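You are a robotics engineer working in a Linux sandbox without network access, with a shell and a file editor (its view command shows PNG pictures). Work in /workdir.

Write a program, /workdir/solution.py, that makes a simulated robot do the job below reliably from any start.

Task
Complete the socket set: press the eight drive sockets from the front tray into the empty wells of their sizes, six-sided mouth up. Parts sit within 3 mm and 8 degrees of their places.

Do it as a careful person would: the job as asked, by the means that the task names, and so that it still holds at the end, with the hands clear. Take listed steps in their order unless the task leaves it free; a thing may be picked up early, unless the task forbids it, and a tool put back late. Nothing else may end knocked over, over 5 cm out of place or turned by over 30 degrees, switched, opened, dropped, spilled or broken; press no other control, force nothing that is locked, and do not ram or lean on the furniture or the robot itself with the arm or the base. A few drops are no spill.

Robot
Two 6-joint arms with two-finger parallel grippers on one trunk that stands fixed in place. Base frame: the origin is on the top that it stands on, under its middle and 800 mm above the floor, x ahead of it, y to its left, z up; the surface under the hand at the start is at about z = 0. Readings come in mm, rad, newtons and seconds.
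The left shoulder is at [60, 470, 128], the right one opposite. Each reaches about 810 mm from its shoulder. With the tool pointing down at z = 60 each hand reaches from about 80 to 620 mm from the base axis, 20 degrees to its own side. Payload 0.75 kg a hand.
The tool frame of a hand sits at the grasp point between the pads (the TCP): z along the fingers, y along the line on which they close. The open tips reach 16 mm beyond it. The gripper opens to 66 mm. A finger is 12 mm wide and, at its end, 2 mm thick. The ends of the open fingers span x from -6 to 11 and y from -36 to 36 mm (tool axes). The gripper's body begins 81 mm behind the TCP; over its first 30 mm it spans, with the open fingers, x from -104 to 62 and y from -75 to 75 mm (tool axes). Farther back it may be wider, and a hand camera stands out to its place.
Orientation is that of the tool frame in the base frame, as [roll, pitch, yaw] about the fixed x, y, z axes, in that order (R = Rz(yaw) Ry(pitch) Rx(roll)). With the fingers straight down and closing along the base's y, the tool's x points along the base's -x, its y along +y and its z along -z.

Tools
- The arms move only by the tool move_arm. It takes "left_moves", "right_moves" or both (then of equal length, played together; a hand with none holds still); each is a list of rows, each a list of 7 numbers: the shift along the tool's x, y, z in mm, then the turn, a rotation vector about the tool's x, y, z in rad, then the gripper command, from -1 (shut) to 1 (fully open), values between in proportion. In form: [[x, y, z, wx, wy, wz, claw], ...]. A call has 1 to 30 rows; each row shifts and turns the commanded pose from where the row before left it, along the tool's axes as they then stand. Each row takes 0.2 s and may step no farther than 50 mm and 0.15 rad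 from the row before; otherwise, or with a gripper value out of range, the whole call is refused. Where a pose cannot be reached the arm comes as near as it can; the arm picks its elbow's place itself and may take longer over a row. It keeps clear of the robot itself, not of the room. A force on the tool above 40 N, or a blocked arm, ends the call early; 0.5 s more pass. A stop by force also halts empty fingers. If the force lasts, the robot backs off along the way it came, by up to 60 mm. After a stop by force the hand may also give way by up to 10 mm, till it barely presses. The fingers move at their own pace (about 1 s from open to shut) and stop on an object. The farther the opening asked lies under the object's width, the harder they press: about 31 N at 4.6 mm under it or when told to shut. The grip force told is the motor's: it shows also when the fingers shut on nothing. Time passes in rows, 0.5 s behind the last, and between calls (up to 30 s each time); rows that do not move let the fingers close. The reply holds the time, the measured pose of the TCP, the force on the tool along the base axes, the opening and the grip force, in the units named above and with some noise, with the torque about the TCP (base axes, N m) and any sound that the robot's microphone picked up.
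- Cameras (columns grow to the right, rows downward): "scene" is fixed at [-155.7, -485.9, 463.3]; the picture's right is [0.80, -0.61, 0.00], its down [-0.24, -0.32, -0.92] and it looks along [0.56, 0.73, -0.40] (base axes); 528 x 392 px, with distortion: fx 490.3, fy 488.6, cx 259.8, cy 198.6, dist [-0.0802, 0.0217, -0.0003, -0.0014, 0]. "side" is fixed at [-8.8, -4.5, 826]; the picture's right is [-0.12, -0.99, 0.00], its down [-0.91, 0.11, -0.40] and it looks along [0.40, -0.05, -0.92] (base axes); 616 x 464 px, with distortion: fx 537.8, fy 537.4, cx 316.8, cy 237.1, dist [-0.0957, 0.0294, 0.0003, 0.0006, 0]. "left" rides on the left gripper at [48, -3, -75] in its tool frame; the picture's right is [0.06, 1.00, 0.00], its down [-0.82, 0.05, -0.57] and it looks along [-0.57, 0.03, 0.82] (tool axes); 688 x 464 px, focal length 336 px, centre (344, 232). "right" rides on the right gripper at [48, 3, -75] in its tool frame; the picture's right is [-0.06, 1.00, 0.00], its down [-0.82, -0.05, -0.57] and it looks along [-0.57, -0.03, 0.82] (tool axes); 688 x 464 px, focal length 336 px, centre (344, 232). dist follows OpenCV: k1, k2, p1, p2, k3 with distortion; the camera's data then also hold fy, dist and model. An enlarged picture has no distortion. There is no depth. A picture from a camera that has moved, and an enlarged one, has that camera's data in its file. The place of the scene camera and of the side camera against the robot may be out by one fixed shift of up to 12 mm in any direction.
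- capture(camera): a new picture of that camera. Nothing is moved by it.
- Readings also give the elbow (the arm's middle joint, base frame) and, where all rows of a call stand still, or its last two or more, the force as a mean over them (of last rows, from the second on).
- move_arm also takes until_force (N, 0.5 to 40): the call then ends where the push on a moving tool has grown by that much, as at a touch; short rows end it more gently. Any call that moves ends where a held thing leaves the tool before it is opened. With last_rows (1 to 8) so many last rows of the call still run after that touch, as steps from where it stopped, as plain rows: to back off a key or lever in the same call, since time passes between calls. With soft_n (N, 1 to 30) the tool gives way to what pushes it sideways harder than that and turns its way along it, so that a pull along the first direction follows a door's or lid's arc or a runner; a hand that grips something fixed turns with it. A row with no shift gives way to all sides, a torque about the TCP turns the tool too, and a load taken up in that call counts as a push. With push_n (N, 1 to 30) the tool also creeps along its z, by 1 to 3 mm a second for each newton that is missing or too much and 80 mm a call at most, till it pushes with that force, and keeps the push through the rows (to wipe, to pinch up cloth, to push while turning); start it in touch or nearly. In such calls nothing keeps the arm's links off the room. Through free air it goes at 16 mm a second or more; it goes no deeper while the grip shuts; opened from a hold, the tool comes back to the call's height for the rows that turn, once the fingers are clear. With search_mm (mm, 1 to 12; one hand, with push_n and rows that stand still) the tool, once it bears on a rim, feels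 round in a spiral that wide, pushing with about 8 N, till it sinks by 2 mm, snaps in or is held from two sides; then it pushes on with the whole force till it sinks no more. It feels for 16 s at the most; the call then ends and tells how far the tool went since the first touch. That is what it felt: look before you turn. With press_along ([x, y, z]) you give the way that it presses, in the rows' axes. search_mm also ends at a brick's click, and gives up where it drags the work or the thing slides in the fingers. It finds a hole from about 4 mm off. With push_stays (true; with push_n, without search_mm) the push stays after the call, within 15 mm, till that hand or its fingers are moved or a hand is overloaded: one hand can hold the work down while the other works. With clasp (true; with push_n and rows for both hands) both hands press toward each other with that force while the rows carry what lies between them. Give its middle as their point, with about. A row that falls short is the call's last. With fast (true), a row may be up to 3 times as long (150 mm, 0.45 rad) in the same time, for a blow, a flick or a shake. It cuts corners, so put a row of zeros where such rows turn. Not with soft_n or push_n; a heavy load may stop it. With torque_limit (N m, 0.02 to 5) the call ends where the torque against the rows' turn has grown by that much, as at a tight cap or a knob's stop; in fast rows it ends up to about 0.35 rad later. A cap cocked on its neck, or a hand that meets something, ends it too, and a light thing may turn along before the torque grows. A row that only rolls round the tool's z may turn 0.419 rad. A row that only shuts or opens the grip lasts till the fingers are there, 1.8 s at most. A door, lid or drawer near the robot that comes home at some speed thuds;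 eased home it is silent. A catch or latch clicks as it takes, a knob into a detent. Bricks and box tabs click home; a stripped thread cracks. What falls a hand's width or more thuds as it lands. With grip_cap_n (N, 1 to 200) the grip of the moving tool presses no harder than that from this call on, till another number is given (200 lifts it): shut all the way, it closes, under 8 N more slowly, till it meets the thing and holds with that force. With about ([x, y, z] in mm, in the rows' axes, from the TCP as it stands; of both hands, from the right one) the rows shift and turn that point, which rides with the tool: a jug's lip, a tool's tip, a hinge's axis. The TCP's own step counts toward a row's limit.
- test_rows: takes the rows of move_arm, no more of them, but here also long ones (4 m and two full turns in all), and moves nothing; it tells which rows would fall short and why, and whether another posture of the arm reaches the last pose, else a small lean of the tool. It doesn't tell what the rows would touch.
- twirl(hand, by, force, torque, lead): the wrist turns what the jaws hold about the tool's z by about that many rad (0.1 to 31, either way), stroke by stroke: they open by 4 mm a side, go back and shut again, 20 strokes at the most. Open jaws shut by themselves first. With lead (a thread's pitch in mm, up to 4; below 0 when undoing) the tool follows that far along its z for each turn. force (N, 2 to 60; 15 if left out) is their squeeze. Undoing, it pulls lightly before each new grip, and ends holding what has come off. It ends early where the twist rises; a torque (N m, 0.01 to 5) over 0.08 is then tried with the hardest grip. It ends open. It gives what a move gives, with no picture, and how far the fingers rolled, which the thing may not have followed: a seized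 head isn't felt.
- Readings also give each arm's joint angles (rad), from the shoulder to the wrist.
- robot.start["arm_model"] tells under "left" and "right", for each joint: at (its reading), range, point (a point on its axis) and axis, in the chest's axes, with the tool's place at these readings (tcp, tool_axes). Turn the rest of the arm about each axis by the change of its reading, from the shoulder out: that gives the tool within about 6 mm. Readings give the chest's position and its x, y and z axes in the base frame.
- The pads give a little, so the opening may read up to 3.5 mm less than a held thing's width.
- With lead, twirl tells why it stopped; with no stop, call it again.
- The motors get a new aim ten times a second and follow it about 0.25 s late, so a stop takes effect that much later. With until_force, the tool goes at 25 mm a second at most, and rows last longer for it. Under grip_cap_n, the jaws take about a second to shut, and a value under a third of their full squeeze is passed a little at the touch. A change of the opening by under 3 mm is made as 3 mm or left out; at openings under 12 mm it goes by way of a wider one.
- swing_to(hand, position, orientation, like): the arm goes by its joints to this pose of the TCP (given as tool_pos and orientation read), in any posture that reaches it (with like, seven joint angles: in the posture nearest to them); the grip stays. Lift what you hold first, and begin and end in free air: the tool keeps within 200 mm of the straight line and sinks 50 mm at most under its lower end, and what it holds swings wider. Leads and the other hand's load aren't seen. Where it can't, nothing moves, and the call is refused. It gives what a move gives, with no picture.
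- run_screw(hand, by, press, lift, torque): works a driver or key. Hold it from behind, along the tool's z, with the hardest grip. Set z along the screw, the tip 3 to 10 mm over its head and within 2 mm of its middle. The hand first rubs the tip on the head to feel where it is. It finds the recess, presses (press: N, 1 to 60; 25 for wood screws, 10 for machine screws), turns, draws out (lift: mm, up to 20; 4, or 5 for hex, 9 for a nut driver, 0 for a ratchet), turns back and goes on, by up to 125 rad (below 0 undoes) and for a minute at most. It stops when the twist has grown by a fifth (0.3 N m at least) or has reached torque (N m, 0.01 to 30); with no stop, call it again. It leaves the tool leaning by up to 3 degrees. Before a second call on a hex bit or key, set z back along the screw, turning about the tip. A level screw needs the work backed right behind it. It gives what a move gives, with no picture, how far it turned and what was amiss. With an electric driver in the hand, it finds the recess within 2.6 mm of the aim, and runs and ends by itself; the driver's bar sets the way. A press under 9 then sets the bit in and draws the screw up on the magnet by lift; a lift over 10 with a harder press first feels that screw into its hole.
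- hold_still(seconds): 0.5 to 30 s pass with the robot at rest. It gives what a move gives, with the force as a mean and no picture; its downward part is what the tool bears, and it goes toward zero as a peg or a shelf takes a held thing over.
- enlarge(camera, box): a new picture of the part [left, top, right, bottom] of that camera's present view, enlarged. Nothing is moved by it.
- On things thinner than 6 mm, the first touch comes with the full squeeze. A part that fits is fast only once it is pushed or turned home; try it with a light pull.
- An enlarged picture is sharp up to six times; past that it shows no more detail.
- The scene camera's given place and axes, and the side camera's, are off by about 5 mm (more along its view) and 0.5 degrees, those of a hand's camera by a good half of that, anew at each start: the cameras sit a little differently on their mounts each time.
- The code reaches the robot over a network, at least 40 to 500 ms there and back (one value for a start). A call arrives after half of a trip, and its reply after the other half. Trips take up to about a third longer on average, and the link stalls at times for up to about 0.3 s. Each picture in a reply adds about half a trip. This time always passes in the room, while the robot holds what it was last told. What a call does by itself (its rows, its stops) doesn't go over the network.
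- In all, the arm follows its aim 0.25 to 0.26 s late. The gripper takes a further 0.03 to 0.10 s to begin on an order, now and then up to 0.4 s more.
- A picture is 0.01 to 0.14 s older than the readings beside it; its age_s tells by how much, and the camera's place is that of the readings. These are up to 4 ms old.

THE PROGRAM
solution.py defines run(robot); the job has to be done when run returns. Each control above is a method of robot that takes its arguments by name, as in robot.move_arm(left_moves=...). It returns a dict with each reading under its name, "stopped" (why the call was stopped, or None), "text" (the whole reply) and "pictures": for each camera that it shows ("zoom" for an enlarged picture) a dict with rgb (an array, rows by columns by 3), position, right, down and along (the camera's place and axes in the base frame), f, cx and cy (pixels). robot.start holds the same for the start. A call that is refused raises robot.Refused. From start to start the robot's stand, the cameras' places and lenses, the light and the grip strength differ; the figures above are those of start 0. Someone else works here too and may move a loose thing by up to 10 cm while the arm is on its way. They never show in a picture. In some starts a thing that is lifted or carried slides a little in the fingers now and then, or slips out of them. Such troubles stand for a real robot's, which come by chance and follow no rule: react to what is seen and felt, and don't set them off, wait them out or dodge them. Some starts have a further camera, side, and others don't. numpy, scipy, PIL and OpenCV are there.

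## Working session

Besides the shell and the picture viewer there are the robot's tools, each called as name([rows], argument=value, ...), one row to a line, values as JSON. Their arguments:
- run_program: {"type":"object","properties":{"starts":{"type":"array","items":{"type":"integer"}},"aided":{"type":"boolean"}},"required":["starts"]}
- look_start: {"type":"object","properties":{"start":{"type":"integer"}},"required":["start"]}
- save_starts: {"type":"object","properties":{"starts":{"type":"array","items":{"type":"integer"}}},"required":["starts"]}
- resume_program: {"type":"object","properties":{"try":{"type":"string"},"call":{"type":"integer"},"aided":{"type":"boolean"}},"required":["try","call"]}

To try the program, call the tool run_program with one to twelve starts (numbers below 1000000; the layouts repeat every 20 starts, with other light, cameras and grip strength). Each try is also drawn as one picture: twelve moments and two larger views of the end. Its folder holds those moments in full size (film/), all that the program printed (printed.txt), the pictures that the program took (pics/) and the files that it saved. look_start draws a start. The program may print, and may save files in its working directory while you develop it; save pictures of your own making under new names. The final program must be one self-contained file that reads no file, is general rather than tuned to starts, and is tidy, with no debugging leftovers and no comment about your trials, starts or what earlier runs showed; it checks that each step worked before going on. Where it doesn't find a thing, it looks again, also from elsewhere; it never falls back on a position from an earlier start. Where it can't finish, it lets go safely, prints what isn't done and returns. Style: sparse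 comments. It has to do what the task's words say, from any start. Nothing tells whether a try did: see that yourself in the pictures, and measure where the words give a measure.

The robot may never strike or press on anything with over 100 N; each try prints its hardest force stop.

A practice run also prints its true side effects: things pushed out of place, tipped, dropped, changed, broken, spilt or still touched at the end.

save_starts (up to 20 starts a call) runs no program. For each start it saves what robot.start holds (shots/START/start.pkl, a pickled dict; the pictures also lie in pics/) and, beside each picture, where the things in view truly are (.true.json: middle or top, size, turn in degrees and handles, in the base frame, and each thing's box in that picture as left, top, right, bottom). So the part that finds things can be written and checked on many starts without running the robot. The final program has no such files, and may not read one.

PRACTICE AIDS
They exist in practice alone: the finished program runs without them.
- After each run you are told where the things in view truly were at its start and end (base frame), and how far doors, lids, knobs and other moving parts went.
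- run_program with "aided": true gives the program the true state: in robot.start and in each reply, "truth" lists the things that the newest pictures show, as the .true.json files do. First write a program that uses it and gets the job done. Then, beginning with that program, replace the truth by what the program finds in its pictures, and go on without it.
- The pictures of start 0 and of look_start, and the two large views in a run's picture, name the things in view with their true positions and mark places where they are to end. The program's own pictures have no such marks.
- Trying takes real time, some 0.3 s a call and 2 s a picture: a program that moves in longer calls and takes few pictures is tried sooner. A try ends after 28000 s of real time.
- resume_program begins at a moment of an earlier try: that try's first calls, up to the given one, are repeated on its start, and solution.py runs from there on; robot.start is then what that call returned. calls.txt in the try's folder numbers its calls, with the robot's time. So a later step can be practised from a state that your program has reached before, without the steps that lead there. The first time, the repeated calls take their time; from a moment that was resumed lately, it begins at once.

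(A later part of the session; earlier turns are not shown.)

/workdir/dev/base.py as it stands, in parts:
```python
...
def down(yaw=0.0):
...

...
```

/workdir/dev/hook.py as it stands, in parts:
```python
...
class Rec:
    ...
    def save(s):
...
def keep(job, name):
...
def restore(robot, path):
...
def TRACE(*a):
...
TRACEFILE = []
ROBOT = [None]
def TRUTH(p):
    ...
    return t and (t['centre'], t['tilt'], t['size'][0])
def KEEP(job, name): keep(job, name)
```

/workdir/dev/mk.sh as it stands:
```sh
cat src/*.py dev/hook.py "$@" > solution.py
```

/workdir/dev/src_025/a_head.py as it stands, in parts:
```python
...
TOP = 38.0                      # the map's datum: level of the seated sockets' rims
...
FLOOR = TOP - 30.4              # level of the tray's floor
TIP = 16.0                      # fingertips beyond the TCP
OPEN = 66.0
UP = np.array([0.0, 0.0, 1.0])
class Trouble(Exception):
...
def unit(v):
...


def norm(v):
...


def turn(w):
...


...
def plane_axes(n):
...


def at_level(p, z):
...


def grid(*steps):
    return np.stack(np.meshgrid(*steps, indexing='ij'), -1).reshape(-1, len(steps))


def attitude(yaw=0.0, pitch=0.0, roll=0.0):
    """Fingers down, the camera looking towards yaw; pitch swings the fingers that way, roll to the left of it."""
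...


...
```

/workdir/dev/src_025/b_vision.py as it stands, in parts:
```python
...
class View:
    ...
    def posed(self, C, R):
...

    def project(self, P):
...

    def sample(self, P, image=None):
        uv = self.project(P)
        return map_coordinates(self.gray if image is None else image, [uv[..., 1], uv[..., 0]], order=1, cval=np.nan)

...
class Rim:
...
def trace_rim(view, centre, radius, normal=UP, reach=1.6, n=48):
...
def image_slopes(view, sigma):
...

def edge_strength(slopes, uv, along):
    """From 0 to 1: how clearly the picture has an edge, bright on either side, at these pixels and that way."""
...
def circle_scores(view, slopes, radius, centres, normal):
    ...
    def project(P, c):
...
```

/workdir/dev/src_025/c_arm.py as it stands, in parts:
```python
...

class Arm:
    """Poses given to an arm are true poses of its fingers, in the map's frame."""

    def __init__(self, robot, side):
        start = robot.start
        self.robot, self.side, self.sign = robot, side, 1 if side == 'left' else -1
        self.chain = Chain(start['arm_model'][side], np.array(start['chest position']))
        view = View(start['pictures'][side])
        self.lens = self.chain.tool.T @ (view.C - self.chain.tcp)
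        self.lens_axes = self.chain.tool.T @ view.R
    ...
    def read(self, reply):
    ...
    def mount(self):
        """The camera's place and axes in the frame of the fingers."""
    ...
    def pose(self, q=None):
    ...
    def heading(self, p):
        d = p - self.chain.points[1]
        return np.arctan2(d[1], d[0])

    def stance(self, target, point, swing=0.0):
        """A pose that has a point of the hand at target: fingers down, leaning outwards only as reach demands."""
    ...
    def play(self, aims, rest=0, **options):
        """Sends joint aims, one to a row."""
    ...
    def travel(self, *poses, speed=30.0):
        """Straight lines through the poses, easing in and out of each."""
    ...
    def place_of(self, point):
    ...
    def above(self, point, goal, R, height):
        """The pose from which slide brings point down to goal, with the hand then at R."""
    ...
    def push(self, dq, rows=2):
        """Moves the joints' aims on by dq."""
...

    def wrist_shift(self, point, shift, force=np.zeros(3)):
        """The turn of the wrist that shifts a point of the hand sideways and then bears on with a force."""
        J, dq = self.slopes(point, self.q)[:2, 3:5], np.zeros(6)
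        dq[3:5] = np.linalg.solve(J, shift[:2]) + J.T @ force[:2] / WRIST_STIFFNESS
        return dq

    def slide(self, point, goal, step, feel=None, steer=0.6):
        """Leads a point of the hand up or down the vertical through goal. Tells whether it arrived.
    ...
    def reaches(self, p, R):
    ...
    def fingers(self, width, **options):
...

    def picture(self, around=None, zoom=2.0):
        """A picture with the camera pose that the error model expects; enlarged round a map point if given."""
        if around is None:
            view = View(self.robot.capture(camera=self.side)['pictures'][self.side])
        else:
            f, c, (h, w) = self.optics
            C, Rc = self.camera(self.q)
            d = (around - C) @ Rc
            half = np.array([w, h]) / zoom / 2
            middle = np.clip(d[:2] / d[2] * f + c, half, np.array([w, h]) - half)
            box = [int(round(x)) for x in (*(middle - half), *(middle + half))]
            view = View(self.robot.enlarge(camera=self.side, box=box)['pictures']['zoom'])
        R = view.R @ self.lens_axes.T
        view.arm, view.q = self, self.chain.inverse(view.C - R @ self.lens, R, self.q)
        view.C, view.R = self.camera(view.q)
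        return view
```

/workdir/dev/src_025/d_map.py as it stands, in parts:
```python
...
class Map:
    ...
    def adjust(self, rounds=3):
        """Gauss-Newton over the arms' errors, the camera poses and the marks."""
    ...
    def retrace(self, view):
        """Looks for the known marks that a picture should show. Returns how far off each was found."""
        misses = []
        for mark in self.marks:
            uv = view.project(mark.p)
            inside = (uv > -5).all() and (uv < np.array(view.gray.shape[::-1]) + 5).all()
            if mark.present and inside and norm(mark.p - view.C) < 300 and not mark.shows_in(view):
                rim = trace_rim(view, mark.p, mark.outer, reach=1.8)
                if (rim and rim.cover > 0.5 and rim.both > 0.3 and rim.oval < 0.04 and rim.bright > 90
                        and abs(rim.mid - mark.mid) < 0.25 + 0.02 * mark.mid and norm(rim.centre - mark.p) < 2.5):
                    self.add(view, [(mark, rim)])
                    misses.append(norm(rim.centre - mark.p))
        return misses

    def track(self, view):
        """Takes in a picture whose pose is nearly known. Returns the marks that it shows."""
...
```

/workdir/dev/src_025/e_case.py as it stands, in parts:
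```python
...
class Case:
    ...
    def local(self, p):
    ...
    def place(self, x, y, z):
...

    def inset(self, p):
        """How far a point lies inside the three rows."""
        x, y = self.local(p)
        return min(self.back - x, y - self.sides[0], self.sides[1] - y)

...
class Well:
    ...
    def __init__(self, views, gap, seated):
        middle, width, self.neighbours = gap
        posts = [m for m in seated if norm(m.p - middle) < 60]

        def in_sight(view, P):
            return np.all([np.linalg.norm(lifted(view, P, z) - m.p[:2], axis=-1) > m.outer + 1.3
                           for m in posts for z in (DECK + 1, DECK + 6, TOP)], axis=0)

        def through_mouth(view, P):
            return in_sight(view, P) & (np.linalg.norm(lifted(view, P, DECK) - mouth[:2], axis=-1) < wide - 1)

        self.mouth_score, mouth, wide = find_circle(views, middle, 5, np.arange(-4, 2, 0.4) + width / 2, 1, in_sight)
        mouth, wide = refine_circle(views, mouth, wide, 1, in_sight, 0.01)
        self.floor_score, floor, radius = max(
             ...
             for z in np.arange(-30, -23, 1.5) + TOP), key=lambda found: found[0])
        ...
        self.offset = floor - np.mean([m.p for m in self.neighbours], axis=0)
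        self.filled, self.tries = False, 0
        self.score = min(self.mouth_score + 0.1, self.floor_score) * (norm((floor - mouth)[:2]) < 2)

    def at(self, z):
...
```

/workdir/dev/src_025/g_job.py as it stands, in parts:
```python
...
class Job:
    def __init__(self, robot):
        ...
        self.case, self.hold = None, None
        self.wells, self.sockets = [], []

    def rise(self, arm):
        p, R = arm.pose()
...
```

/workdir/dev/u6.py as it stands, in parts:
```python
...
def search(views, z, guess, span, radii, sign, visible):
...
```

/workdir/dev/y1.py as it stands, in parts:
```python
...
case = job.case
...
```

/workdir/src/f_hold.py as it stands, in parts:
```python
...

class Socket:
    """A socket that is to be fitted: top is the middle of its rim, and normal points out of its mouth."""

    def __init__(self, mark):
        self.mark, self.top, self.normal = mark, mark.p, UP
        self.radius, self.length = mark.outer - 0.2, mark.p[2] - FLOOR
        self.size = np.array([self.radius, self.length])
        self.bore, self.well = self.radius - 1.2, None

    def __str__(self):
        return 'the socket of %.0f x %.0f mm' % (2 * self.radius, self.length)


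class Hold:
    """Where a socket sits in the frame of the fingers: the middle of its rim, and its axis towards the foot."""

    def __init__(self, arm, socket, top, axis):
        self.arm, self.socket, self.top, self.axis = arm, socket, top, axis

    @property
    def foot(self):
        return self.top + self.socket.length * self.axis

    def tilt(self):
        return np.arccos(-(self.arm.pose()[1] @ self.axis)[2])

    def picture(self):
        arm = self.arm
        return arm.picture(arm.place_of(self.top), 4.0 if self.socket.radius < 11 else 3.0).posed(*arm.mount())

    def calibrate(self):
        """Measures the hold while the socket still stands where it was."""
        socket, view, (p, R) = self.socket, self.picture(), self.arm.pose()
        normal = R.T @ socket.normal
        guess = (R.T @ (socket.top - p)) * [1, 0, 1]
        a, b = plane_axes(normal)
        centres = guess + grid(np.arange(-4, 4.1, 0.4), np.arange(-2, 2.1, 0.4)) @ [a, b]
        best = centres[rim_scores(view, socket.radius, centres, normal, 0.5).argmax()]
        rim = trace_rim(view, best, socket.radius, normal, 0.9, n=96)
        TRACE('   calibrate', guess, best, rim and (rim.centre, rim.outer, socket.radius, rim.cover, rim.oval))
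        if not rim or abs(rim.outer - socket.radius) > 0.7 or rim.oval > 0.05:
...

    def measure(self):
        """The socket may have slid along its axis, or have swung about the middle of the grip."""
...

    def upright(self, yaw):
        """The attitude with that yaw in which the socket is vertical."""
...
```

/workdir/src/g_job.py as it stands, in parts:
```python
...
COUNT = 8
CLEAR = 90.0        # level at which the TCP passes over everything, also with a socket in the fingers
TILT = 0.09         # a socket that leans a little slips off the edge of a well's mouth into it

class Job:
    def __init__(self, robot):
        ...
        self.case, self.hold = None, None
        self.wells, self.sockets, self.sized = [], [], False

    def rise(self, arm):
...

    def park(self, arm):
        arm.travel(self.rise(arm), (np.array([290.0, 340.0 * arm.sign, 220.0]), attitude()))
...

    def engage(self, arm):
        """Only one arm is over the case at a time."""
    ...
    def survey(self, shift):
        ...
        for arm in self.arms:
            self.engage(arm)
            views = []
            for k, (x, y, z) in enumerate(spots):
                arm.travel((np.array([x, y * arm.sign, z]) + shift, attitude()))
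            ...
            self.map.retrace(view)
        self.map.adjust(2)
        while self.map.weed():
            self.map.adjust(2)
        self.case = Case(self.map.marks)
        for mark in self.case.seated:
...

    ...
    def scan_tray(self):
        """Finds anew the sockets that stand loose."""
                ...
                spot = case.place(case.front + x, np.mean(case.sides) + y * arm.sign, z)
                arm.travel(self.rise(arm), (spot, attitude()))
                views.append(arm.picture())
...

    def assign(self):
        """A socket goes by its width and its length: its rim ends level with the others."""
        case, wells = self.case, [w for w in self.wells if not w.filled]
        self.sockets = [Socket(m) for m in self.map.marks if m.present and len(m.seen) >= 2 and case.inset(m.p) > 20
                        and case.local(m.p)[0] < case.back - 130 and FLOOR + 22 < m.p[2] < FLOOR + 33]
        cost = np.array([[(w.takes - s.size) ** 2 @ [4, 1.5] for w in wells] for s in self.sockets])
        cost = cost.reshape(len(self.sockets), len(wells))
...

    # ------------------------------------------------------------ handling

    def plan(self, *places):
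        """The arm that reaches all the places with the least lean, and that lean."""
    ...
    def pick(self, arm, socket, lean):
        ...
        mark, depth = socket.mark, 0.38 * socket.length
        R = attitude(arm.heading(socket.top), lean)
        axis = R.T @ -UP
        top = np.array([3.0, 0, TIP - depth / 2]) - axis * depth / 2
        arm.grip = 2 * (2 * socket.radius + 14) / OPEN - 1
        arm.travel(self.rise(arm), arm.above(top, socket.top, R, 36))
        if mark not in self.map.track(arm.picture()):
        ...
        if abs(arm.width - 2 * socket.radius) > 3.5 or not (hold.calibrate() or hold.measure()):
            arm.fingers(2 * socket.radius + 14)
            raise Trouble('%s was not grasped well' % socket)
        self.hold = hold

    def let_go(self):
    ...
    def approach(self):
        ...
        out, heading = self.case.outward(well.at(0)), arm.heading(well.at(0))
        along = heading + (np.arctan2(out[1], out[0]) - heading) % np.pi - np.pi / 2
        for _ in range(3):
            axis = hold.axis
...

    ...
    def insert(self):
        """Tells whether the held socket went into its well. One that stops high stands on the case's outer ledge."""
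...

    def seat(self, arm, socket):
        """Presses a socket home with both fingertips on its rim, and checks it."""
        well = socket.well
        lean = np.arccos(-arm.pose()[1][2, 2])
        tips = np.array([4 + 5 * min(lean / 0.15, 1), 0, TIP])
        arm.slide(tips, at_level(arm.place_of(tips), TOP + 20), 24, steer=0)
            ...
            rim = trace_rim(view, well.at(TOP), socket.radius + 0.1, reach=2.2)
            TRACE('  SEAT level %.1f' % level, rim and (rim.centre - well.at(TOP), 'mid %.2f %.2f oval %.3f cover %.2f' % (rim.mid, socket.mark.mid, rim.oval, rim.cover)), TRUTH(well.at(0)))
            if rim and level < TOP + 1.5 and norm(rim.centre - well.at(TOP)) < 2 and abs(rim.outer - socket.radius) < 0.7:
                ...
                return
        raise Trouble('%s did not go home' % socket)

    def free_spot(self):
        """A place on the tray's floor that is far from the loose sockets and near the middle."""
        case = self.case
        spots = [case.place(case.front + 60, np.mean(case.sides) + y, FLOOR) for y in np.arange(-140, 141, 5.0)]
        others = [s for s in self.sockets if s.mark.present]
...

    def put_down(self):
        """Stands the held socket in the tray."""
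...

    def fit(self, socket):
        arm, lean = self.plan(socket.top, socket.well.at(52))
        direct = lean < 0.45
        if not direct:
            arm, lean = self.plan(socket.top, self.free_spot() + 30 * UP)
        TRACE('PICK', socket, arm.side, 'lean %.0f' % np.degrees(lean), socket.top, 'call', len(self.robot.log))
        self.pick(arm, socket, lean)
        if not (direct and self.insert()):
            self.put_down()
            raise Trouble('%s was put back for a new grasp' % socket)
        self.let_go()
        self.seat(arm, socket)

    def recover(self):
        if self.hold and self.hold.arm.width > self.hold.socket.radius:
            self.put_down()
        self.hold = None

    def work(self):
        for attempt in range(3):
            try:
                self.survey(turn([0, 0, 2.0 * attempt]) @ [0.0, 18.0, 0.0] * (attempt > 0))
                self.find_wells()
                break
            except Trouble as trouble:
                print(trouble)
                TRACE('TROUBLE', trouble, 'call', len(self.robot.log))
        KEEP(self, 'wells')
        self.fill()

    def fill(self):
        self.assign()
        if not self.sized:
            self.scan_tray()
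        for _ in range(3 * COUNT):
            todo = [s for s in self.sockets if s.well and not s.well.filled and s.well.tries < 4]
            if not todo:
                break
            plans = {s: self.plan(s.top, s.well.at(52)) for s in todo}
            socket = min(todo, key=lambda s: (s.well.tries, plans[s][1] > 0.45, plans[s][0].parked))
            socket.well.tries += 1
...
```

```bash
cd /workdir && cp -r src dev/src_026 && python - <<'E'
p='src/a_head.py'; s=open(p).read()
s=s.replace('''def grid(*steps):''','''def level_way(angle):
    return np.array([np.cos(angle), np.sin(angle), 0.0])


def angle_of(way):
    return np.arctan2(way[1], way[0])


def either_way(angle, near):
    """That angle or its opposite, whichever lies within a quarter turn of near."""
    return near + (angle - near + np.pi / 2) % np.pi - np.pi / 2


def grid(*steps):''')
s=s.replace("TIP = 16.0 ","TRAY = np.array([47.0, 187.0])  # half sizes of that floor\nTIP = 16.0 ")
open(p,'w').write(s)

p='src/b_vision.py'; s=open(p).read()
s=s.replace('''    def sample(self, P, image=None):''','''    def shows(self, P, margin):
        uv = self.project(P)
        return ((uv > margin) & (uv < np.array(self.gray.shape[::-1]) - margin)).all(-1)

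    def sample(self, P, image=None):''')
open(p,'w').write(s)

p='src/d_map.py'; s=open(p).read()
s=s.replace('''            uv = view.project(mark.p)
            inside = (uv > -5).all() and (uv < np.array(view.gray.shape[::-1]) + 5).all()
            if mark.present and inside and norm''','''            if mark.present and view.shows(mark.p, -5) and norm''')
open(p,'w').write(s)

p='src/c_arm.py'; s=open(p).read()
s=s.replace('''        d = p - self.chain.points[1]
        return np.arctan2(d[1], d[0])''','''        return angle_of(p - self.chain.points[1])''')
s=s.replace('''    def wrist_shift(self''','''    def settle(self, point, goal, R):
        """Brings a point of the hand to goal with all joints, and makes up for their friction."""
        self.travel((goal - R @ point, R), speed=8.0)
        for _ in range(3):
            if norm(goal - self.place_of(point)) > 0.8:
                self.push(0.6 * (self.angles(goal - R @ point, R) - self.q))
        TRACE('      settled', self.place_of(point) - goal, self.force)

    def wrist_shift(self''')
s=s.replace('''    def picture(self, around=None''','''    def holds(self):
        return self.grip == -1 and self.width > 5

    def picture(self, around=None''')
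s=s.replace('''class Arm:
''','''def finger_points(width):
    """Points on the outer faces of the fingers' ends, in the tool frame."""
    return np.array([[4 + x * half, y * (width / 2 + 2 + 0.25 * (TIP - z)), z]
                     for z, half in ((TIP, 5), (8, 7.5), (0, 10), (-10, 14)) for x in (-1, 0, 1) for y in (-1, 1)])


class Arm:
''')
open(p,'w').write(s)

p='src/e_case.py'; s=open(p).read()
s=s.replace('''    def inset(self, p):''','''    def tray(self, x=0.0, y=0.0, height=0.0):
        """A place given from the middle of the tray's floor."""
        return self.place(self.back - 190 + x, np.mean(self.sides) + y, FLOOR + height)

    def room(self, P):
        """How far points lie inside the tray's sloping walls."""
        return (TRAY - np.abs(self.local(P - self.tray()))).min(-1) + 0.12 * (P[..., 2] - FLOOR)

    def inset(self, p):''')
s=s.replace("\n\n\n\nSPOKES","\n\n\nSPOKES")
s=s.replace("        self.filled, self.tries = False, 0\n","        self.takes, self.filled, self.tries = None, False, 0\n")
open(p,'w').write(s)

p='src/f_hold.py'; s=open(p).read()
a=s.index("class Socket:"); b=s.index("class Hold:")
s=s[:a]+'''class Socket:
    """A socket that is to be fitted: top is the middle of its rim, and normal points out of its mouth."""

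    def __init__(self, size, top, normal=UP, mark=None):
        self.size, self.top, self.normal, self.mark = np.array(size), top, normal, mark
        self.radius, self.length = size
        self.bore, self.well = self.radius - 1.2, None

    @property
    def middle(self):
        return self.top - self.length / 2 * self.normal

    def __str__(self):
        return 'the socket of %.0f x %.0f mm' % (2 * self.radius, self.length)


def lying_curves(view, centres, axis, radius, stations):
    """The two sides of lying cylinders as that camera sees them, and the near halves of rings round them."""
    side = unit(np.cross(view.C - centres, axis))[:, None]
    line = np.linspace(-0.9, 0.9, 8)[:, None] * max(stations) * axis
    a = np.linspace(0.35, np.pi - 0.35, 8)[:, None]
    arc = radius * (np.cos(a) * side + np.sin(a) * np.cross(axis, side))
    return centres[:, None, None] + np.stack([line + radius * side, line - radius * side] + [arc + t * axis for t in stations], 1)


def lying_scores(views, centres, angles, radius, stations, blur):
    """How clearly the pictures show each of those curves, for each angle and centre."""
    total, count = np.zeros((len(angles), len(centres), 2 + len(stations))), np.zeros((len(centres), 1))
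    for view in views:
        px = view.f / (view.C[2] - FLOOR)
        slopes, shown = image_slopes(view, blur * px), view.shows(centres, 10 * px)
        count[shown] += 1
        for k, angle in enumerate(angles):
            uv = view.project(lying_curves(view, centres[shown], level_way(angle), radius, stations))
            total[k, shown] += edge_strength(slopes, uv, np.gradient(uv, axis=2)).mean(2)
    return total / np.maximum(count, 1.5)


def find_lying(views, places, size):
    """The likeliest socket of that size that lies at one of the places on the tray's floor, and its score."""
    radius, half = size[0] * 1.02, size[1] / 2

    def outline(centres, angles, blur):
        scores = (lying_scores(views, centres, angles, radius, (-half, half), blur) + 0.05).prod(2) ** 0.25 - 0.05
        return scores.max(0), angles[scores.argmax(0)]

    places, found = places + radius * UP, []
    rough, angles = outline(places, np.arange(16) * np.pi / 16, 1.0)
    for _ in range(5):
        i = rough.argmax()
        near = places[i] + grid(np.arange(-2, 2.1, 0.5), np.arange(-2, 2.1, 0.5), [0.0])
        fine, turns = outline(near, angles[i] + np.arange(-4, 5) * 0.035, 0.5)
        found.append((fine.max(), near[fine.argmax()], turns[fine.argmax()]))
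        rough[np.linalg.norm(places - places[i], axis=1) < 5] = 0
    score, middle, angle = max(found, key=lambda f: f[0])
    grooves = half - np.arange(2.0, 4.1, 0.25)          # a groove runs round the foot
    rings = lying_scores(views, middle[None], [angle], radius, np.r_[-grooves, grooves], 0.25)[0, 0, 2:].reshape(2, -1).max(1)
    normal = level_way(angle) * (1 if rings[0] > rings[1] else -1)
    TRACE('lying', size.round(1), middle.round(1), normal, 'score %.2f' % score, 'rings', rings, [(round(f[0], 2), f[1][:2].round()) for f in found if norm(f[1] - middle) > 15][:1])
    return score, Socket(size, middle + half * normal, normal)


'''+s[b:]
s=s.replace('''    def measure(self):''','''    def locate(self, span):
        """Finds the rim within span of where it is expected, whether or not the fingers hold it yet."""
        view, socket = self.picture(2.5), self.socket
        sight = unit(self.top - view.C)
        for reach, step, blur in ((span, 0.8, 0.5), (1.0, 0.2, 0.2)):
            slopes, across = image_slopes(view, blur * view.f / norm(self.top - view.C)), np.arange(-reach, reach + 0.01, step)
            tops = self.top + grid(across, across, np.linspace(-1, 1, 7) * (reach + 3)) @ [*plane_axes(sight), sight]
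            scores = sum(circle_scores(view, slopes, r, tops, self.axis) for r in (socket.radius, socket.bore)) / 2
            TRACE('   locate', tops[scores.argmax()] - self.top, 'score %.2f' % scores.max(), 'call', len(self.arm.robot.log))
            if scores.max() < 0.3:
                return False
            self.top = tops[scores.argmax()]
        return True

    def measure(self):''')
s=s.replace('''    def picture(self):
        arm = self.arm
        return arm.picture(arm.place_of(self.top), 4.0 if self.socket.radius < 11 else 3.0).posed(*arm.mount())''','''    def picture(self, zoom=None):
        arm, zoom = self.arm, zoom or (4.0 if self.socket.radius < 11 else 3.0)
        return arm.picture(arm.place_of(self.top), zoom).posed(*arm.mount())''')
open(p,'w').write(s)

p='src/g_job.py'; s=open(p).read()
s=s.replace("TILT = 0.09 ","SLANT = 0.82        # lean of the hand at a lying socket: a little over half of the quarter turn that stands it up\nTILT = 0.09 ")
s=s.replace("self.wells, self.sockets, self.sized = [], [], False\n","self.wells, self.sockets = [], []\n        self.sized = self.stale = False\n")
s=s.replace('''            self.engage(arm)
            arm.grip = 1.0
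            for x, y, z in ((-10''','''            self.engage(arm)
            self.open_up(arm)
            for x, y, z in ((-10''')
s=s.replace("                arm.travel(self.rise(arm), (spot, attitude()))","                arm.travel((spot, attitude()))")
s=s.replace('''    def park(self, arm):''','''    def open_up(self, arm):
        """The fingers open wide only above the sockets."""
        if arm.pose()[0][2] < CLEAR - 10:
            arm.travel(self.rise(arm))
        arm.grip = 1.0

    def park(self, arm):''')
s=s.replace('''        self.map.adjust(2)
        self.assign()
''','''        self.map.adjust(2)
        self.assign()
        self.stale = False
''')
a=s.index("        self.sockets = [Socket(m) for m"); b=s.index("        cost = np.array([[(w.takes")
s=s[:a]+'''        self.sockets = [Socket((m.outer - 0.2, m.p[2] - FLOOR), m.p, mark=m) for m in self.map.marks
                        if m.present and len(m.seen) >= 2 and case.room(m.p) > 3 and 22 < m.p[2] - FLOOR < 33]
'''+s[b:]
s=s.replace('''    # ------------------------------------------------------------ handling
''','''    def search(self, arms, wells):
        """Looks straight down into these arms' halves of the tray for a lying socket that one of the wells takes."""
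        views, R = [], attitude(0, -0.25)
        for arm in arms:
            self.engage(arm)
            self.open_up(arm)
            for y in (150, 85, 20):
                spot = self.case.tray(0, y * arm.sign)
                arm.travel((self.case.tray(-12, y * arm.sign, 225) - R @ arm.lens, R))
                whole = arm.picture()
                self.map.track(whole)
                views.append(arm.picture(spot, 2.0).posed(whole.C, whole.R))
        places = np.array([self.case.tray(x, y) for x, y in grid(*(np.arange(-h, h + 1, 2) for h in TRAY))])
        KEEP(views, 'views%d' % len(self.robot.log))
        score, socket = max((find_lying(views, places, w.takes) for w in wells), key=lambda found: found[0])
        if score < 0.3:
            raise Trouble('no lying socket was found in the tray')
        return socket

    # ------------------------------------------------------------ handling

    def clearance(self, P, socket):
        """How far the points stay from the tray's walls and from the other sockets that stand in it."""
        others = [s for s in self.sockets if s is not socket and s.mark.present]
        return min([self.case.room(P).min()] + [np.hypot(np.linalg.norm((P - s.top)[:, :2], axis=1) - s.radius,
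                                                         np.maximum(P[:, 2] - s.top[2], 0)).min() for s in others])
''')
s=s.replace('''        R = attitude(arm.heading(socket.top), lean)
        axis = R.T @ -UP
        top = np.array([3.0, 0, TIP - depth / 2]) - axis * depth / 2
        arm.grip = 2 * (2 * socket.radius + 14) / OPEN - 1
''','''        axis = attitude(0, lean).T @ -UP
        top = np.array([3.0, 0, TIP - depth / 2]) - axis * depth / 2
        liked, options = (0, 0.8, -0.8, 1.6)[socket.well.tries % 4], []
        for swing, gap in grid(np.arange(-4, 5) * 0.4, (14.0, 8.0)):
            R = attitude(arm.heading(socket.top) + swing, lean)
            room = self.clearance(socket.top + (finger_points(2 * socket.radius + gap) - top) @ R.T, socket)
            if swing == 0 or arm.reaches(socket.top - R @ top, R):
                options.append((min(room, 3) - abs(swing - liked) + 0.3 * gap, R, gap))
        _, R, gap = max(options, key=lambda option: option[0])
        TRACE('   grasp', np.degrees(angle_of(-R[:, 0]) - arm.heading(socket.top)).round(), gap, _)
        arm.grip = 2 * (2 * socket.radius + gap) / OPEN - 1
''')
s=s.replace("            arm.fingers(2 * socket.radius + 14)\n            raise","            arm.fingers(2 * socket.radius + gap)\n            raise")
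s=s.replace("        along = heading + (np.arctan2(out[1], out[0]) - heading) % np.pi - np.pi / 2\n","        along = either_way(angle_of(out) + np.pi / 2, heading)\n")
s=s.replace('''    def seat(self, arm, socket):
        """Presses a socket home with both fingertips on its rim, and checks it."""
        well = socket.well
        lean = np.arccos(-arm.pose()[1][2, 2])
''','''    def seat(self, arm, well):
        """Presses the socket in a well home with both fingertips on its rim, and checks it."""
        radius, lean = well.takes[0], np.arccos(-arm.pose()[1][2, 2])
''')
a=s.index("    def seat(self"); b=s.index("    def free_spot")
t=s[a:b].replace("socket.radius","radius").replace("socket.mark.mid","radius").replace("'%s did not go home' % socket","'a socket did not go home in its well'")
s=s[:a]+t+s[b:]
s=s.replace("case.place(case.front + 60, np.mean(case.sides) + y, FLOOR) for y","case.tray(5, y) for y")
a=s.index("    def fit(self")
s=s[:a]+'''    def fit(self, socket):
        arm, lean = self.plan(socket.top, socket.well.at(52))
        direct = lean < 0.45
        if not direct:
            arm, lean = self.plan(socket.top, self.free_spot() + 30 * UP)
        TRACE('PICK', socket, arm.side, 'lean %.0f' % np.degrees(lean), socket.top, 'call', len(self.robot.log))
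        try:
            self.pick(arm, socket, lean)
        finally:
            socket.well.tries += 1
        if not (direct and self.insert()):
            raise Trouble('%s goes back for a new grasp' % socket)
        self.let_go()
        socket.well.takes = socket.size
        self.seat(arm, socket.well)

    # ------------------------------------------------------------ sockets that have slipped

    def lay_down(self, arm, R):
        """Lowers what the fingers hold onto the middle of the tray, and lets go of it gently."""
        tips, spot = np.array([4.0, 0, TIP]), self.case.tray()
        arm.travel(self.rise(arm), (at_level(spot, CLEAR), attitude(arm.heading(spot))), arm.above(tips, spot, R, 45))
        arm.slide(tips, spot + 12 * UP, 9, feel=6)
        arm.slide(tips, spot, 2, feel=2.5)
        for _ in range(2):
            arm.fingers(arm.width + 5)
            arm.play([], rest=4)
        arm.slide(tips, arm.place_of(tips) + 40 * UP, 20, steer=0)

    def centre(self, socket):
        """Takes a lying socket by its sides or its ends and lays it lengthwise in the middle of the tray."""
        arm = min(self.arms, key=lambda a: norm(socket.top - a.chain.points[1]))
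        heading, tips, options = arm.heading(socket.top), np.array([4.0, 0, TIP]), []
        for by_ends, pitch, shift, gap in grid((0, 1), (0, -0.25, 0.25), (0, -1, 1), (14, 8)):
            width, extent = (socket.length, 0.5 * socket.radius) if by_ends else (2 * socket.radius, 0.25 * socket.length)
            yaw = either_way(angle_of(socket.normal) + by_ends * np.pi / 2, heading)
            R = attitude(yaw, pitch)
            goal = at_level(socket.middle + (shift * extent + pitch * (socket.radius - 3)) * level_way(yaw), FLOOR + 2 + 5 * abs(pitch))
            room = self.clearance(goal + (finger_points(width + gap) - tips) @ R.T, socket)
            if arm.reaches(goal - R @ tips, R):
                options.append((min(room, 4) + 0.2 * gap - by_ends - 2 * abs(pitch) - 0.5 * abs(shift), goal, yaw, pitch, width, gap))
        _, goal, yaw, pitch, width, gap = max(options, key=lambda option: option[0])
        TRACE('CENTRE', socket, arm.side, _, goal, yaw, pitch, width, gap, 'call', len(self.robot.log))
        self.engage(arm)
        arm.grip = 2 * (width + gap) / OPEN - 1
        arm.travel(self.rise(arm), arm.above(tips, goal, attitude(yaw, pitch), 50))
        self.map.track(arm.picture())
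        arm.slide(tips, goal + 32 * UP, 9)
        arm.slide(tips, goal, 3, feel=5)
        if arm.place_of(tips)[2] > socket.top[2] - 1:
            raise Trouble('the fingers did not get down beside %s' % socket)
        arm.fingers(0)
        TRACE('   gripped', arm.width, arm.place_of(tips) - goal)
        if not arm.holds():
            raise Trouble('%s was not grasped' % socket)
        yaw += angle_of(self.case.left) - angle_of(socket.normal)
        self.lay_down(arm, attitude(either_way(yaw, arm.heading(self.case.tray())), 0))
        return arm

    def stand_up(self, socket):
        """Takes a socket that lies lengthwise from the side of its mouth, rolls the hand over and stands it down."""
        arm = self.arms[int(socket.normal @ self.case.left < 0)]
        yaw, pad = angle_of(-socket.normal), np.array([4.0, 0, 10])
        R = attitude(yaw, SLANT)
        self.engage(arm)
        arm.grip = min(2 * (2 * socket.radius + 22) / OPEN - 1, 1)
        post = socket.top + 15 * socket.normal + 15 * UP
        TRACE('STAND', socket, arm.side, socket.top, socket.normal, 'call', len(self.robot.log))
        arm.travel(self.rise(arm), (at_level(post, CLEAR + 20), attitude(yaw)), (at_level(post, CLEAR) - R @ pad, R))
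        arm.settle(pad, post, R)
        p, now = arm.pose()
        hold = Hold(arm, socket, now.T @ (socket.top - p), now.T @ -socket.normal)
        if not hold.locate(8):
            raise Trouble('the mouth of %s was not seen' % socket)
        top = arm.place_of(hold.top)
        arm.settle(pad, top - 0.3 * socket.length * socket.normal + max(9.5 - socket.radius, 0) * UP, R)
        arm.fingers(0)
        TRACE('   gripped', arm.width, 'call', len(self.robot.log))
        if not arm.holds():
            raise Trouble('%s was not grasped' % socket)
        p, now = arm.pose()
        hold.top, hold.axis = (now.T @ (top - p)) * [1, 0, 1], unit((now.T @ -socket.normal) * [1, 0, 1])
        self.hold, spot = hold, self.case.tray(height=top[2] - socket.top[2])
        up, over = at_level(spot, CLEAR + 10), hold.upright(arm.sign * np.pi / 2)
        arm.travel((at_level(p, up[2]), R), (up, R @ turn([0, 0, -arm.sign * np.pi / 2])), (up, over))
        hold.locate(6)
        arm.travel((spot + 15 * UP - over @ hold.foot, over))
        arm.settle(hold.foot, spot, over)
        TRACE('   down', TRUTH(spot), 'call', len(self.robot.log))
        self.let_go()
        arm.fingers(arm.width + 12)
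        arm.travel((self.rise(arm)[0], over), (up + 20 * UP, attitude()), speed=20.0)

    def retrieve(self, wells):
        """Looks for the sockets that do not stand in the tray: in their wells first, then lying in the tray."""
        self.stale = True
        for well in wells:
            well.tries += 1
            arm = min(self.arms, key=lambda a: norm(well.at(0) - a.chain.points[1]))
            self.engage(arm)
            self.open_up(arm)
            arm.travel(arm.stance(well.at(TOP), np.array([4.0, 0, 60])))
            view = arm.picture(well.at(TOP), 2.0)
            self.map.track(view)
            rims = (trace_rim(view, well.at(TOP + h), well.takes[0], reach=2.2) for h in (0, 4, 8, 12))
            if any(rim and rim.cover > 0.6 and rim.both > 0.3 and abs(rim.outer - well.takes[0]) < 0.7 for rim in rims):
                return self.seat(arm, well)
        socket = self.search(sorted(self.arms, key=lambda a: a.parked), wells)
        for _ in range(2):
            socket = self.search([self.centre(socket)], wells)
            if (np.abs(self.case.local(socket.middle - self.case.tray())) < 22).all() and abs(socket.normal @ self.case.left) > 0.95:
                return self.stand_up(socket)

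    def empty_hands(self):
        for arm in self.arms:
            if arm.holds() and self.hold and abs(self.hold.axis[0]) < 0.6:
                self.put_down()
            elif arm.holds():
                self.lay_down(arm, attitude(arm.heading(self.case.tray())))
        self.hold = None

    # ------------------------------------------------------------ the whole

    def attempt(self, step, *details):
        """Tells whether a step went through."""
        try:
            step(*details)
            return True
        except (Trouble, self.robot.Refused) as trouble:
            print(trouble)
            TRACE('TROUBLE', trouble, 'call', len(self.robot.log))
            self.stale = True
            KEEP(self, 'trouble%d' % len(self.robot.log))
            return False

    def next_step(self, wells):
        self.empty_hands()
        standing = [s for s in self.sockets if s.well in wells]
        if self.stale:
            self.scan_tray()
        elif standing:
            plans = {s: self.plan(s.top, s.well.at(52)) for s in standing}
            KEEP(self, 'pick%d' % len(self.robot.log))
            self.fit(min(standing, key=lambda s: (s.well.tries, plans[s][1] > 0.45, plans[s][0].parked)))
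        else:
            KEEP(self, 'retrieve%d' % len(self.robot.log))
            self.retrieve(wells)

    def work(self):
        for shift in ((0, 0, 0), (-15, -10, 10), (15, 10, -10)):
            if self.attempt(self.survey, np.array(shift, float)) and self.attempt(self.find_wells):
                self.assign()
                self.stale = not self.sized
                self.fill()
                break
        self.finish()

    def fill(self):
        for _ in range(8 * COUNT):
            wells = [w for w in self.wells if not w.filled and w.tries < 7]
            if wells:
                self.attempt(self.next_step, wells)

    def finish(self):
        if not self.attempt(self.empty_hands):
            self.attempt(self.empty_hands)
        for arm in sorted(self.arms, key=lambda a: a.parked):
            self.attempt(self.park, arm)
        done = sum(w.filled for w in self.wells)
        print('all %d sockets are seated' % COUNT if done == COUNT else 'not done: %d of %d sockets are not seated' % (COUNT - done, COUNT))


'''
open(p,'w').write(s)
E
cat > dev/e2.py <<'E'
def run(robot):
    TRACEFILE.append(open('trace.txt', 'w'))
    robot = ROBOT[0] = Rec(robot)
    try:
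        job = restore(robot, '/workdir/runs/027_start13/lying.job')
        job.stale = False
        job.sockets = [s for s in job.sockets if s.mark.present]
        job.fill(); job.finish()
    finally:
        robot.save()
E
python - <<'E'
import re
p='/workdir/dev/hook.py'; s=open(p).read()
s=s.replace("def KEEP(job, name): keep(job, name)","def KEEP(job, name):\n    if isinstance(job, list): pickle.dump([(v.gray.astype(np.float16), v.f, v.c, v.C, v.R) for v in job], open(name + '.pkl', 'wb'))\n    else: keep(job, name)")
open(p,'w').write(s)
E
cat > dev/y3.py <<'E'
from y1 import *
places = np.array([case.tray(x, y) for x, y in grid(*(np.arange(-h, h + 1, 2) for h in TRAY))])
for w in job.wells:
    if not w.filled:
        t = time.time(); find_lying(views, places, w.takes); print(time.time() - t)
E
python dev/y3.py; sh dev/mk.sh dev/e2.py
```

```text
lying [ 8.9 27.2] [ 254.3 -103.2   16.7] [-0.9  -0.43 -0.  ] score 0.48 rings [0.01 0.2 ] [(np.float64(0.41), array([260., 149.]))]
7.784026622772217
lying [ 7.  25.4] [ 254.3 -106.7   14.7] [-0.87 -0.5  -0.  ] score 0.36 rings [0.01 0.1 ] [(np.float64(0.32), array([281., -33.]))]
7.308138847351074
lying [11.2 30.4] [258.3 146.9  19.1] [-0.45  0.89  0.  ] score 0.48 rings [0.29 0.01] [(np.float64(0.18), array([ 322., -171.]))]
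7.012446403503418
lying [ 5.8 25.4] [281.8 -33.   13.5] [-0.26 -0.96 -0.  ] score 0.70 rings [0.   0.22] [(np.float64(0.38), array([ 253., -108.]))]
6.758233308792114
```

```bash
cd /workdir && tail -n 2 runs/027_start13/calls.txt; head -n 2 runs/027_start13/calls.txt
```

```text
321 514.4 s capture
322 515.1 s enlarge
1 3.6 s move_arm
2 5.8 s move_arm
```

resume_program(try="027_start13", call=322, aided=true)

```text
start 13: the program crashed; ended at 694 s after 113 calls; force stops 0; side effects: none; picture: runs/028_start13/film.png
truly, at the start (base frame, mm): three-eighths drive socket middle [261.0, 108.0, 23.0], turned -90.0 degrees; three-eighths drive socket middle [260.0, -64.0, 23.0], turned -90.0 degrees; three-eighths drive socket middle [260.0, 22.0, 23.0], turned 83.0 degrees; three-eighths drive socket middle [279.0, 151.0, 21.0], turned 83.0 degrees; three-eighths drive socket middle [260.0, -150.0, 21.0], turned 78.0 degrees; three-eighths drive socket middle [278.0, -21.0, 21.0], turned 87.0 degrees; quarter drive socket middle [279.0, 65.0, 20.0], turned 80.0 degrees; quarter drive socket middle [270.0, -116.0, 20.0], turned -9.0 degrees; small ratchet reversing lever middle [351.0, 144.0, 36.0], turned to -24.0 degrees (shut -24.0, open 24.0); small ratchet release button middle [352.0, 163.0, 36.0], slid to -0.0 (shut 0.0, open 2.0); small ratchet middle [352.0, 102.0, 30.0], turned -90.0 degrees; nylon pouch middle [383.0, -106.0, 28.0]; large ratchet reversing lever middle [419.0, 142.0, 36.0], turned to -24.0 degrees (shut -24.0, open 24.0); large ratchet release button middle [421.0, 166.0, 36.0], slid to -0.0 (shut 0.0, open 2.0); spinner handle middle [385.0, 93.0, 24.0], turned -102.0 degrees; large ratchet middle [420.0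, 81.0, 28.0], turned -90.0 degrees
truly, at the end (base frame, mm): three-eighths drive socket middle [458.0, 29.0, 23.0], turned -123.0 degrees; three-eighths drive socket middle [458.0, 97.0, 23.0], turned -110.0 degrees; three-eighths drive socket middle [255.0, 145.0, 20.0], turned 25.0 degrees; three-eighths drive socket middle [461.0, 174.0, 25.0], turned 44.0 degrees; three-eighths drive socket middle [248.0, -105.0, 17.0], turned 116.0 degrees; three-eighths drive socket middle [438.0, 217.0, 25.0], turned 151.0 degrees; quarter drive socket middle [274.0, -219.0, 26.0], turned 13.0 degrees; quarter drive socket middle [270.0, 2.0, 14.0], turned 0.0 degrees; socket set case middle [328.0, 0.0, 20.0], turned -90.0 degrees; bit clip middle [404.0, -13.0, 22.0], turned -90.0 degrees; nylon pouch middle [383.0, -106.0, 28.0]; spinner handle middle [385.0, 93.0, 24.0], turned -102.0 degrees; small ratchet middle [352.0, 102.0, 30.0], turned -90.0 degrees; small ratchet reversing lever middle [351.0, 144.0, 36.0], turned to -24.0 degrees (shut -24.0, open 24.0); flange nut middle [260.0, 282.0, 23.0], turned -90.0 degrees; large ratchet middle [420.0, 81.0, 28.0], turned -90.0 degrees
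truly, parts that move: small ratchet reversing lever turns from -24 (shut) to 24 (open) degrees: -24 at the start, -24 to -24 on the way, -24 at the end; small ratchet release button slides from 0 (shut) to 2 (open) mm: -0 at the start, -0 to -0 on the way, -0 at the end; large ratchet reversing lever turns from -24 (shut) to 24 (open) degrees: -24 at the start, -24 to -24 on the way, -24 at the end; large ratchet release button slides from 0 (shut) to 2 (open) mm: -0 at the start, -0 to -0 on the way, -0 at the end
Traceback (most recent call last):
  File "solution.py", line 1581, in run
    job.fill(); job.finish()
    ~~~~~~~~^^
  File "solution.py", line 1515, in fill
    self.attempt(self.next_step, wells)
    ~~~~~~~~~~~~^^^^^^^^^^^^^^^^^^^^^^^
  File "solution.py", line 1480, in attempt
    step(*details)
    ~~~~^^^^^^^^^^
  File "solution.py", line 1500, in next_step
    self.retrieve(wells)
    ~~~~~~~~~~~~~^^^^^^^
  File "solution.py", line 1464, in retrieve
    if (np.abs(self.case.local(socket.middle - self.case.tray())) < 22).all() and abs(socket.normal @ self.case.left) > 0.95:
                                                                                      ~~~~~~~~~~~~~~^~~~~~~~~~~~~~~~
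ValueError: matmul: Input operand 1 has a mismatch in its core dimension 0, with gufunc signature (n?,k),(k,m?)->(n?,m?) (size 2 is different from 3)
```

```bash
cd /workdir && sed -i 's/abs(socket.normal @ self.case.left) > 0.95/abs(self.case.local(socket.normal)[1]) > 0.95/; s/int(socket.normal @ self.case.left < 0)/int(self.case.local(socket.normal)[1] < 0)/' src/g_job.py && grep -v '^      z\|^    at' runs/028_start13/trace.txt | sed 's/np.float64//g; s/array//g; s/  */ /g' | cut -c1-200 | tail -n 14; ls runs/028_start13/*.job; sh dev/mk.sh dev/e2.py
```

```text
 held [-0.49 0.1 5.43] 4.0 score 0.91 unswung 0.91 13.3
 shown 7 fix [ 0.11 0.01 -0.04] ([276.0, -218.0, 60.0], 3, 14.0) [ 283.2 -215.98 60.66]
 held [-0.47 0.1 5.58] 4.0 score 0.95 unswung 0.95 13.3
 TRY 0 foot [ 0.2 -0.7 -5.5] tip z 36.2 tilt 5.4 ([276.0, -217.0, 34.0], 5, 14.0) call 30
 SEAT level 38.3 (([-0.36, -0.69, 0. ]), 'mid 6.41 7.01 oval 0.015 cover 0.79') ([292.0, -218.0, 26.0], 0, 16.0)
kept retrieve43 at call 43
lying [ 8.9 27.2] [ 254.3 -103.2 16.7] [-0.89 -0.45 -0. ] score 0.52 rings [0.01 0.17] [((0.43), ([260., 149.]))]
lying [11.2 30.4] [258.3 146.9 19.1] [-0.43 0.9 0. ] score 0.61 rings [0.28 0. ] [((0.26), ([ 314., -170.]))]
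lying [ 5.8 25.4] [281.8 -33. 13.5] [-0.23 -0.97 -0. ] score 0.61 rings [0.01 0.15] [((0.28), ([308., -88.]))]
CENTRE the socket of 12 x 25 mm right 6.800000000000001 [281.83 -33.03 9.6 ] 1.3394467859455346 0.0 11.519534817888601 14.0 call 70
 gripped 11.0 [ 0.59 -0.38 -0.27]
lying [ 8.9 27.2] [ 254.8 -103.7 16.7] [-0.91 -0.41 -0. ] score 0.49 rings [0. 0.2] [((0.29), ([ 307., -169.]))]
lying [11.2 30.4] [ 313.6 -168.3 19.1] [-0.99 -0.16 -0. ] score 0.26 rings [0.05 0.07] [((0.23), ([257., 4.]))]
lying [ 5.8 25.4] [275.1 4.4 13.5] [ 0.06 -1. -0. ] score 0.62 rings [0. 0.07] [((0.34), ([ 255., -107.]))]
runs/028_start13/pick0.job
runs/028_start13/retrieve43.job
```

```bash
cd /workdir && python - <<'E'
p='src/g_job.py'; s=open(p).read()
a=s.index("    def search(self"); b=s.index("    # ------------------------------------------------------------ handling")
s=s[:a]+'''    def search(self, arms, sizes, stops=(150, 85, 20), span=TRAY[1]):
        """Looks straight down into the tray for a lying socket of one of the sizes, up to span from the middle."""
        views, R = [], attitude(0, -0.25)
        for arm in arms:
            self.engage(arm)
            self.open_up(arm)
            for y in np.multiply(stops, arm.sign):
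                arm.travel((self.case.tray(-12, y, 225) - R @ arm.lens, R))
                whole = arm.picture()
                self.map.track(whole)
                views.append(arm.picture(self.case.tray(0, y), 2.0).posed(whole.C, whole.R))
        places = np.array([self.case.tray(x, y) for x, y in grid(np.arange(-TRAY[0], TRAY[0], 2), np.arange(-span, span, 2))])
        KEEP(views, 'views%d' % len(self.robot.log))
        score, socket = max((find_lying(views, places[self.case.room(places) > size[0] - 3], size) for size in sizes),
                            key=lambda found: found[0])
        if score < 0.3:
            raise Trouble('no lying socket was found in the tray')
        return socket

'''+s[b:]
s=s.replace("self.search(sorted(self.arms, key=lambda a: a.parked), wells)","self.search(sorted(self.arms, key=lambda a: a.parked), [w.takes for w in wells])")
s=s.replace("self.search([self.centre(socket)], wells)","self.search([self.centre(socket)], [socket.size], stops=(-10, 25, 60), span=40)")
open(p,'w').write(s)
E
sed -i 's#runs/027_start13/lying.job#runs/028_start13/retrieve43.job#; /job.stale = False/d; /job.sockets = /d' dev/e2.py; sh dev/mk.sh dev/e2.py
```

```text
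(no output)
```

resume_program(try="028_start13", call=365, aided=true)

```text
start 13: the program ran to its end; ended at 1517 s after 519 calls; force stops 0; side effects: none; picture: runs/029_start13/film.png
truly, at the start (base frame, mm): three-eighths drive socket middle [261.0, 108.0, 23.0], turned -90.0 degrees; three-eighths drive socket middle [260.0, -64.0, 23.0], turned -90.0 degrees; three-eighths drive socket middle [260.0, 22.0, 23.0], turned 83.0 degrees; three-eighths drive socket middle [279.0, 151.0, 21.0], turned 83.0 degrees; three-eighths drive socket middle [260.0, -150.0, 21.0], turned 78.0 degrees; three-eighths drive socket middle [278.0, -21.0, 21.0], turned 87.0 degrees; quarter drive socket middle [279.0, 65.0, 20.0], turned 80.0 degrees; quarter drive socket middle [270.0, -116.0, 20.0], turned -9.0 degrees; small ratchet reversing lever middle [351.0, 144.0, 36.0], turned to -24.0 degrees (shut -24.0, open 24.0); small ratchet release button middle [352.0, 163.0, 36.0], slid to -0.0 (shut 0.0, open 2.0); small ratchet middle [352.0, 102.0, 30.0], turned -90.0 degrees; nylon pouch middle [383.0, -106.0, 28.0]; large ratchet reversing lever middle [419.0, 142.0, 36.0], turned to -24.0 degrees (shut -24.0, open 24.0); large ratchet release button middle [421.0, 166.0, 36.0], slid to -0.0 (shut 0.0, open 2.0); spinner handle middle [385.0, 93.0, 24.0], turned -102.0 degrees; large ratchet middle [420.0, 81.0, 28.0], turned -90.0 degrees
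truly, at the end (base frame, mm): three-eighths drive socket middle [458.0, 29.0, 23.0], turned -123.0 degrees; three-eighths drive socket middle [458.0, 97.0, 23.0], turned -110.0 degrees; three-eighths drive socket middle [459.0, -56.0, 23.0], turned 168.0 degrees; three-eighths drive socket middle [461.0, 174.0, 25.0], turned 44.0 degrees; three-eighths drive socket middle [462.0, -150.0, 25.0], turned -101.0 degrees; three-eighths drive socket middle [438.0, 217.0, 25.0], turned 151.0 degrees; quarter drive socket middle [274.0, -218.0, 26.0], turned 13.0 degrees; quarter drive socket middle [228.0, 220.0, 26.0], turned -44.0 degrees; flange nut middle [260.0, 282.0, 23.0], turned -90.0 degrees; wide stud washer middle [260.0, 282.0, 19.0], turned -90.0 degrees; steel parts dish middle [270.0, -430.0, 21.0], turned -90.0 degrees; flange nut middle [371.0, 278.0, 23.0], turned -90.0 degrees; wide stud washer middle [371.0, 278.0, 19.0], turned -90.0 degrees; quarter drive socket middle [259.0, -218.0, 26.0], turned -12.0 degrees; quarter drive socket middle [292.0, -218.0, 26.0], turned 153.0 degrees; quarter drive socket middle [244.0, -218.0, 26.0], turned 159.0 degrees
truly, parts that move: small ratchet reversing lever turns from -24 (shut) to 24 (open) degrees: -24 at the start, -24 to -24 on the way, -24 at the end; small ratchet release button slides from 0 (shut) to 2 (open) mm: -0 at the start, -0 to -0 on the way, -0 at the end; large ratchet reversing lever turns from -24 (shut) to 24 (open) degrees: -24 at the start, -24 to -24 on the way, -24 at the end; large ratchet release button slides from 0 (shut) to 2 (open) mm: -0 at the start, -0 to -0 on the way, -0 at the end
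all 8 sockets are seated
```

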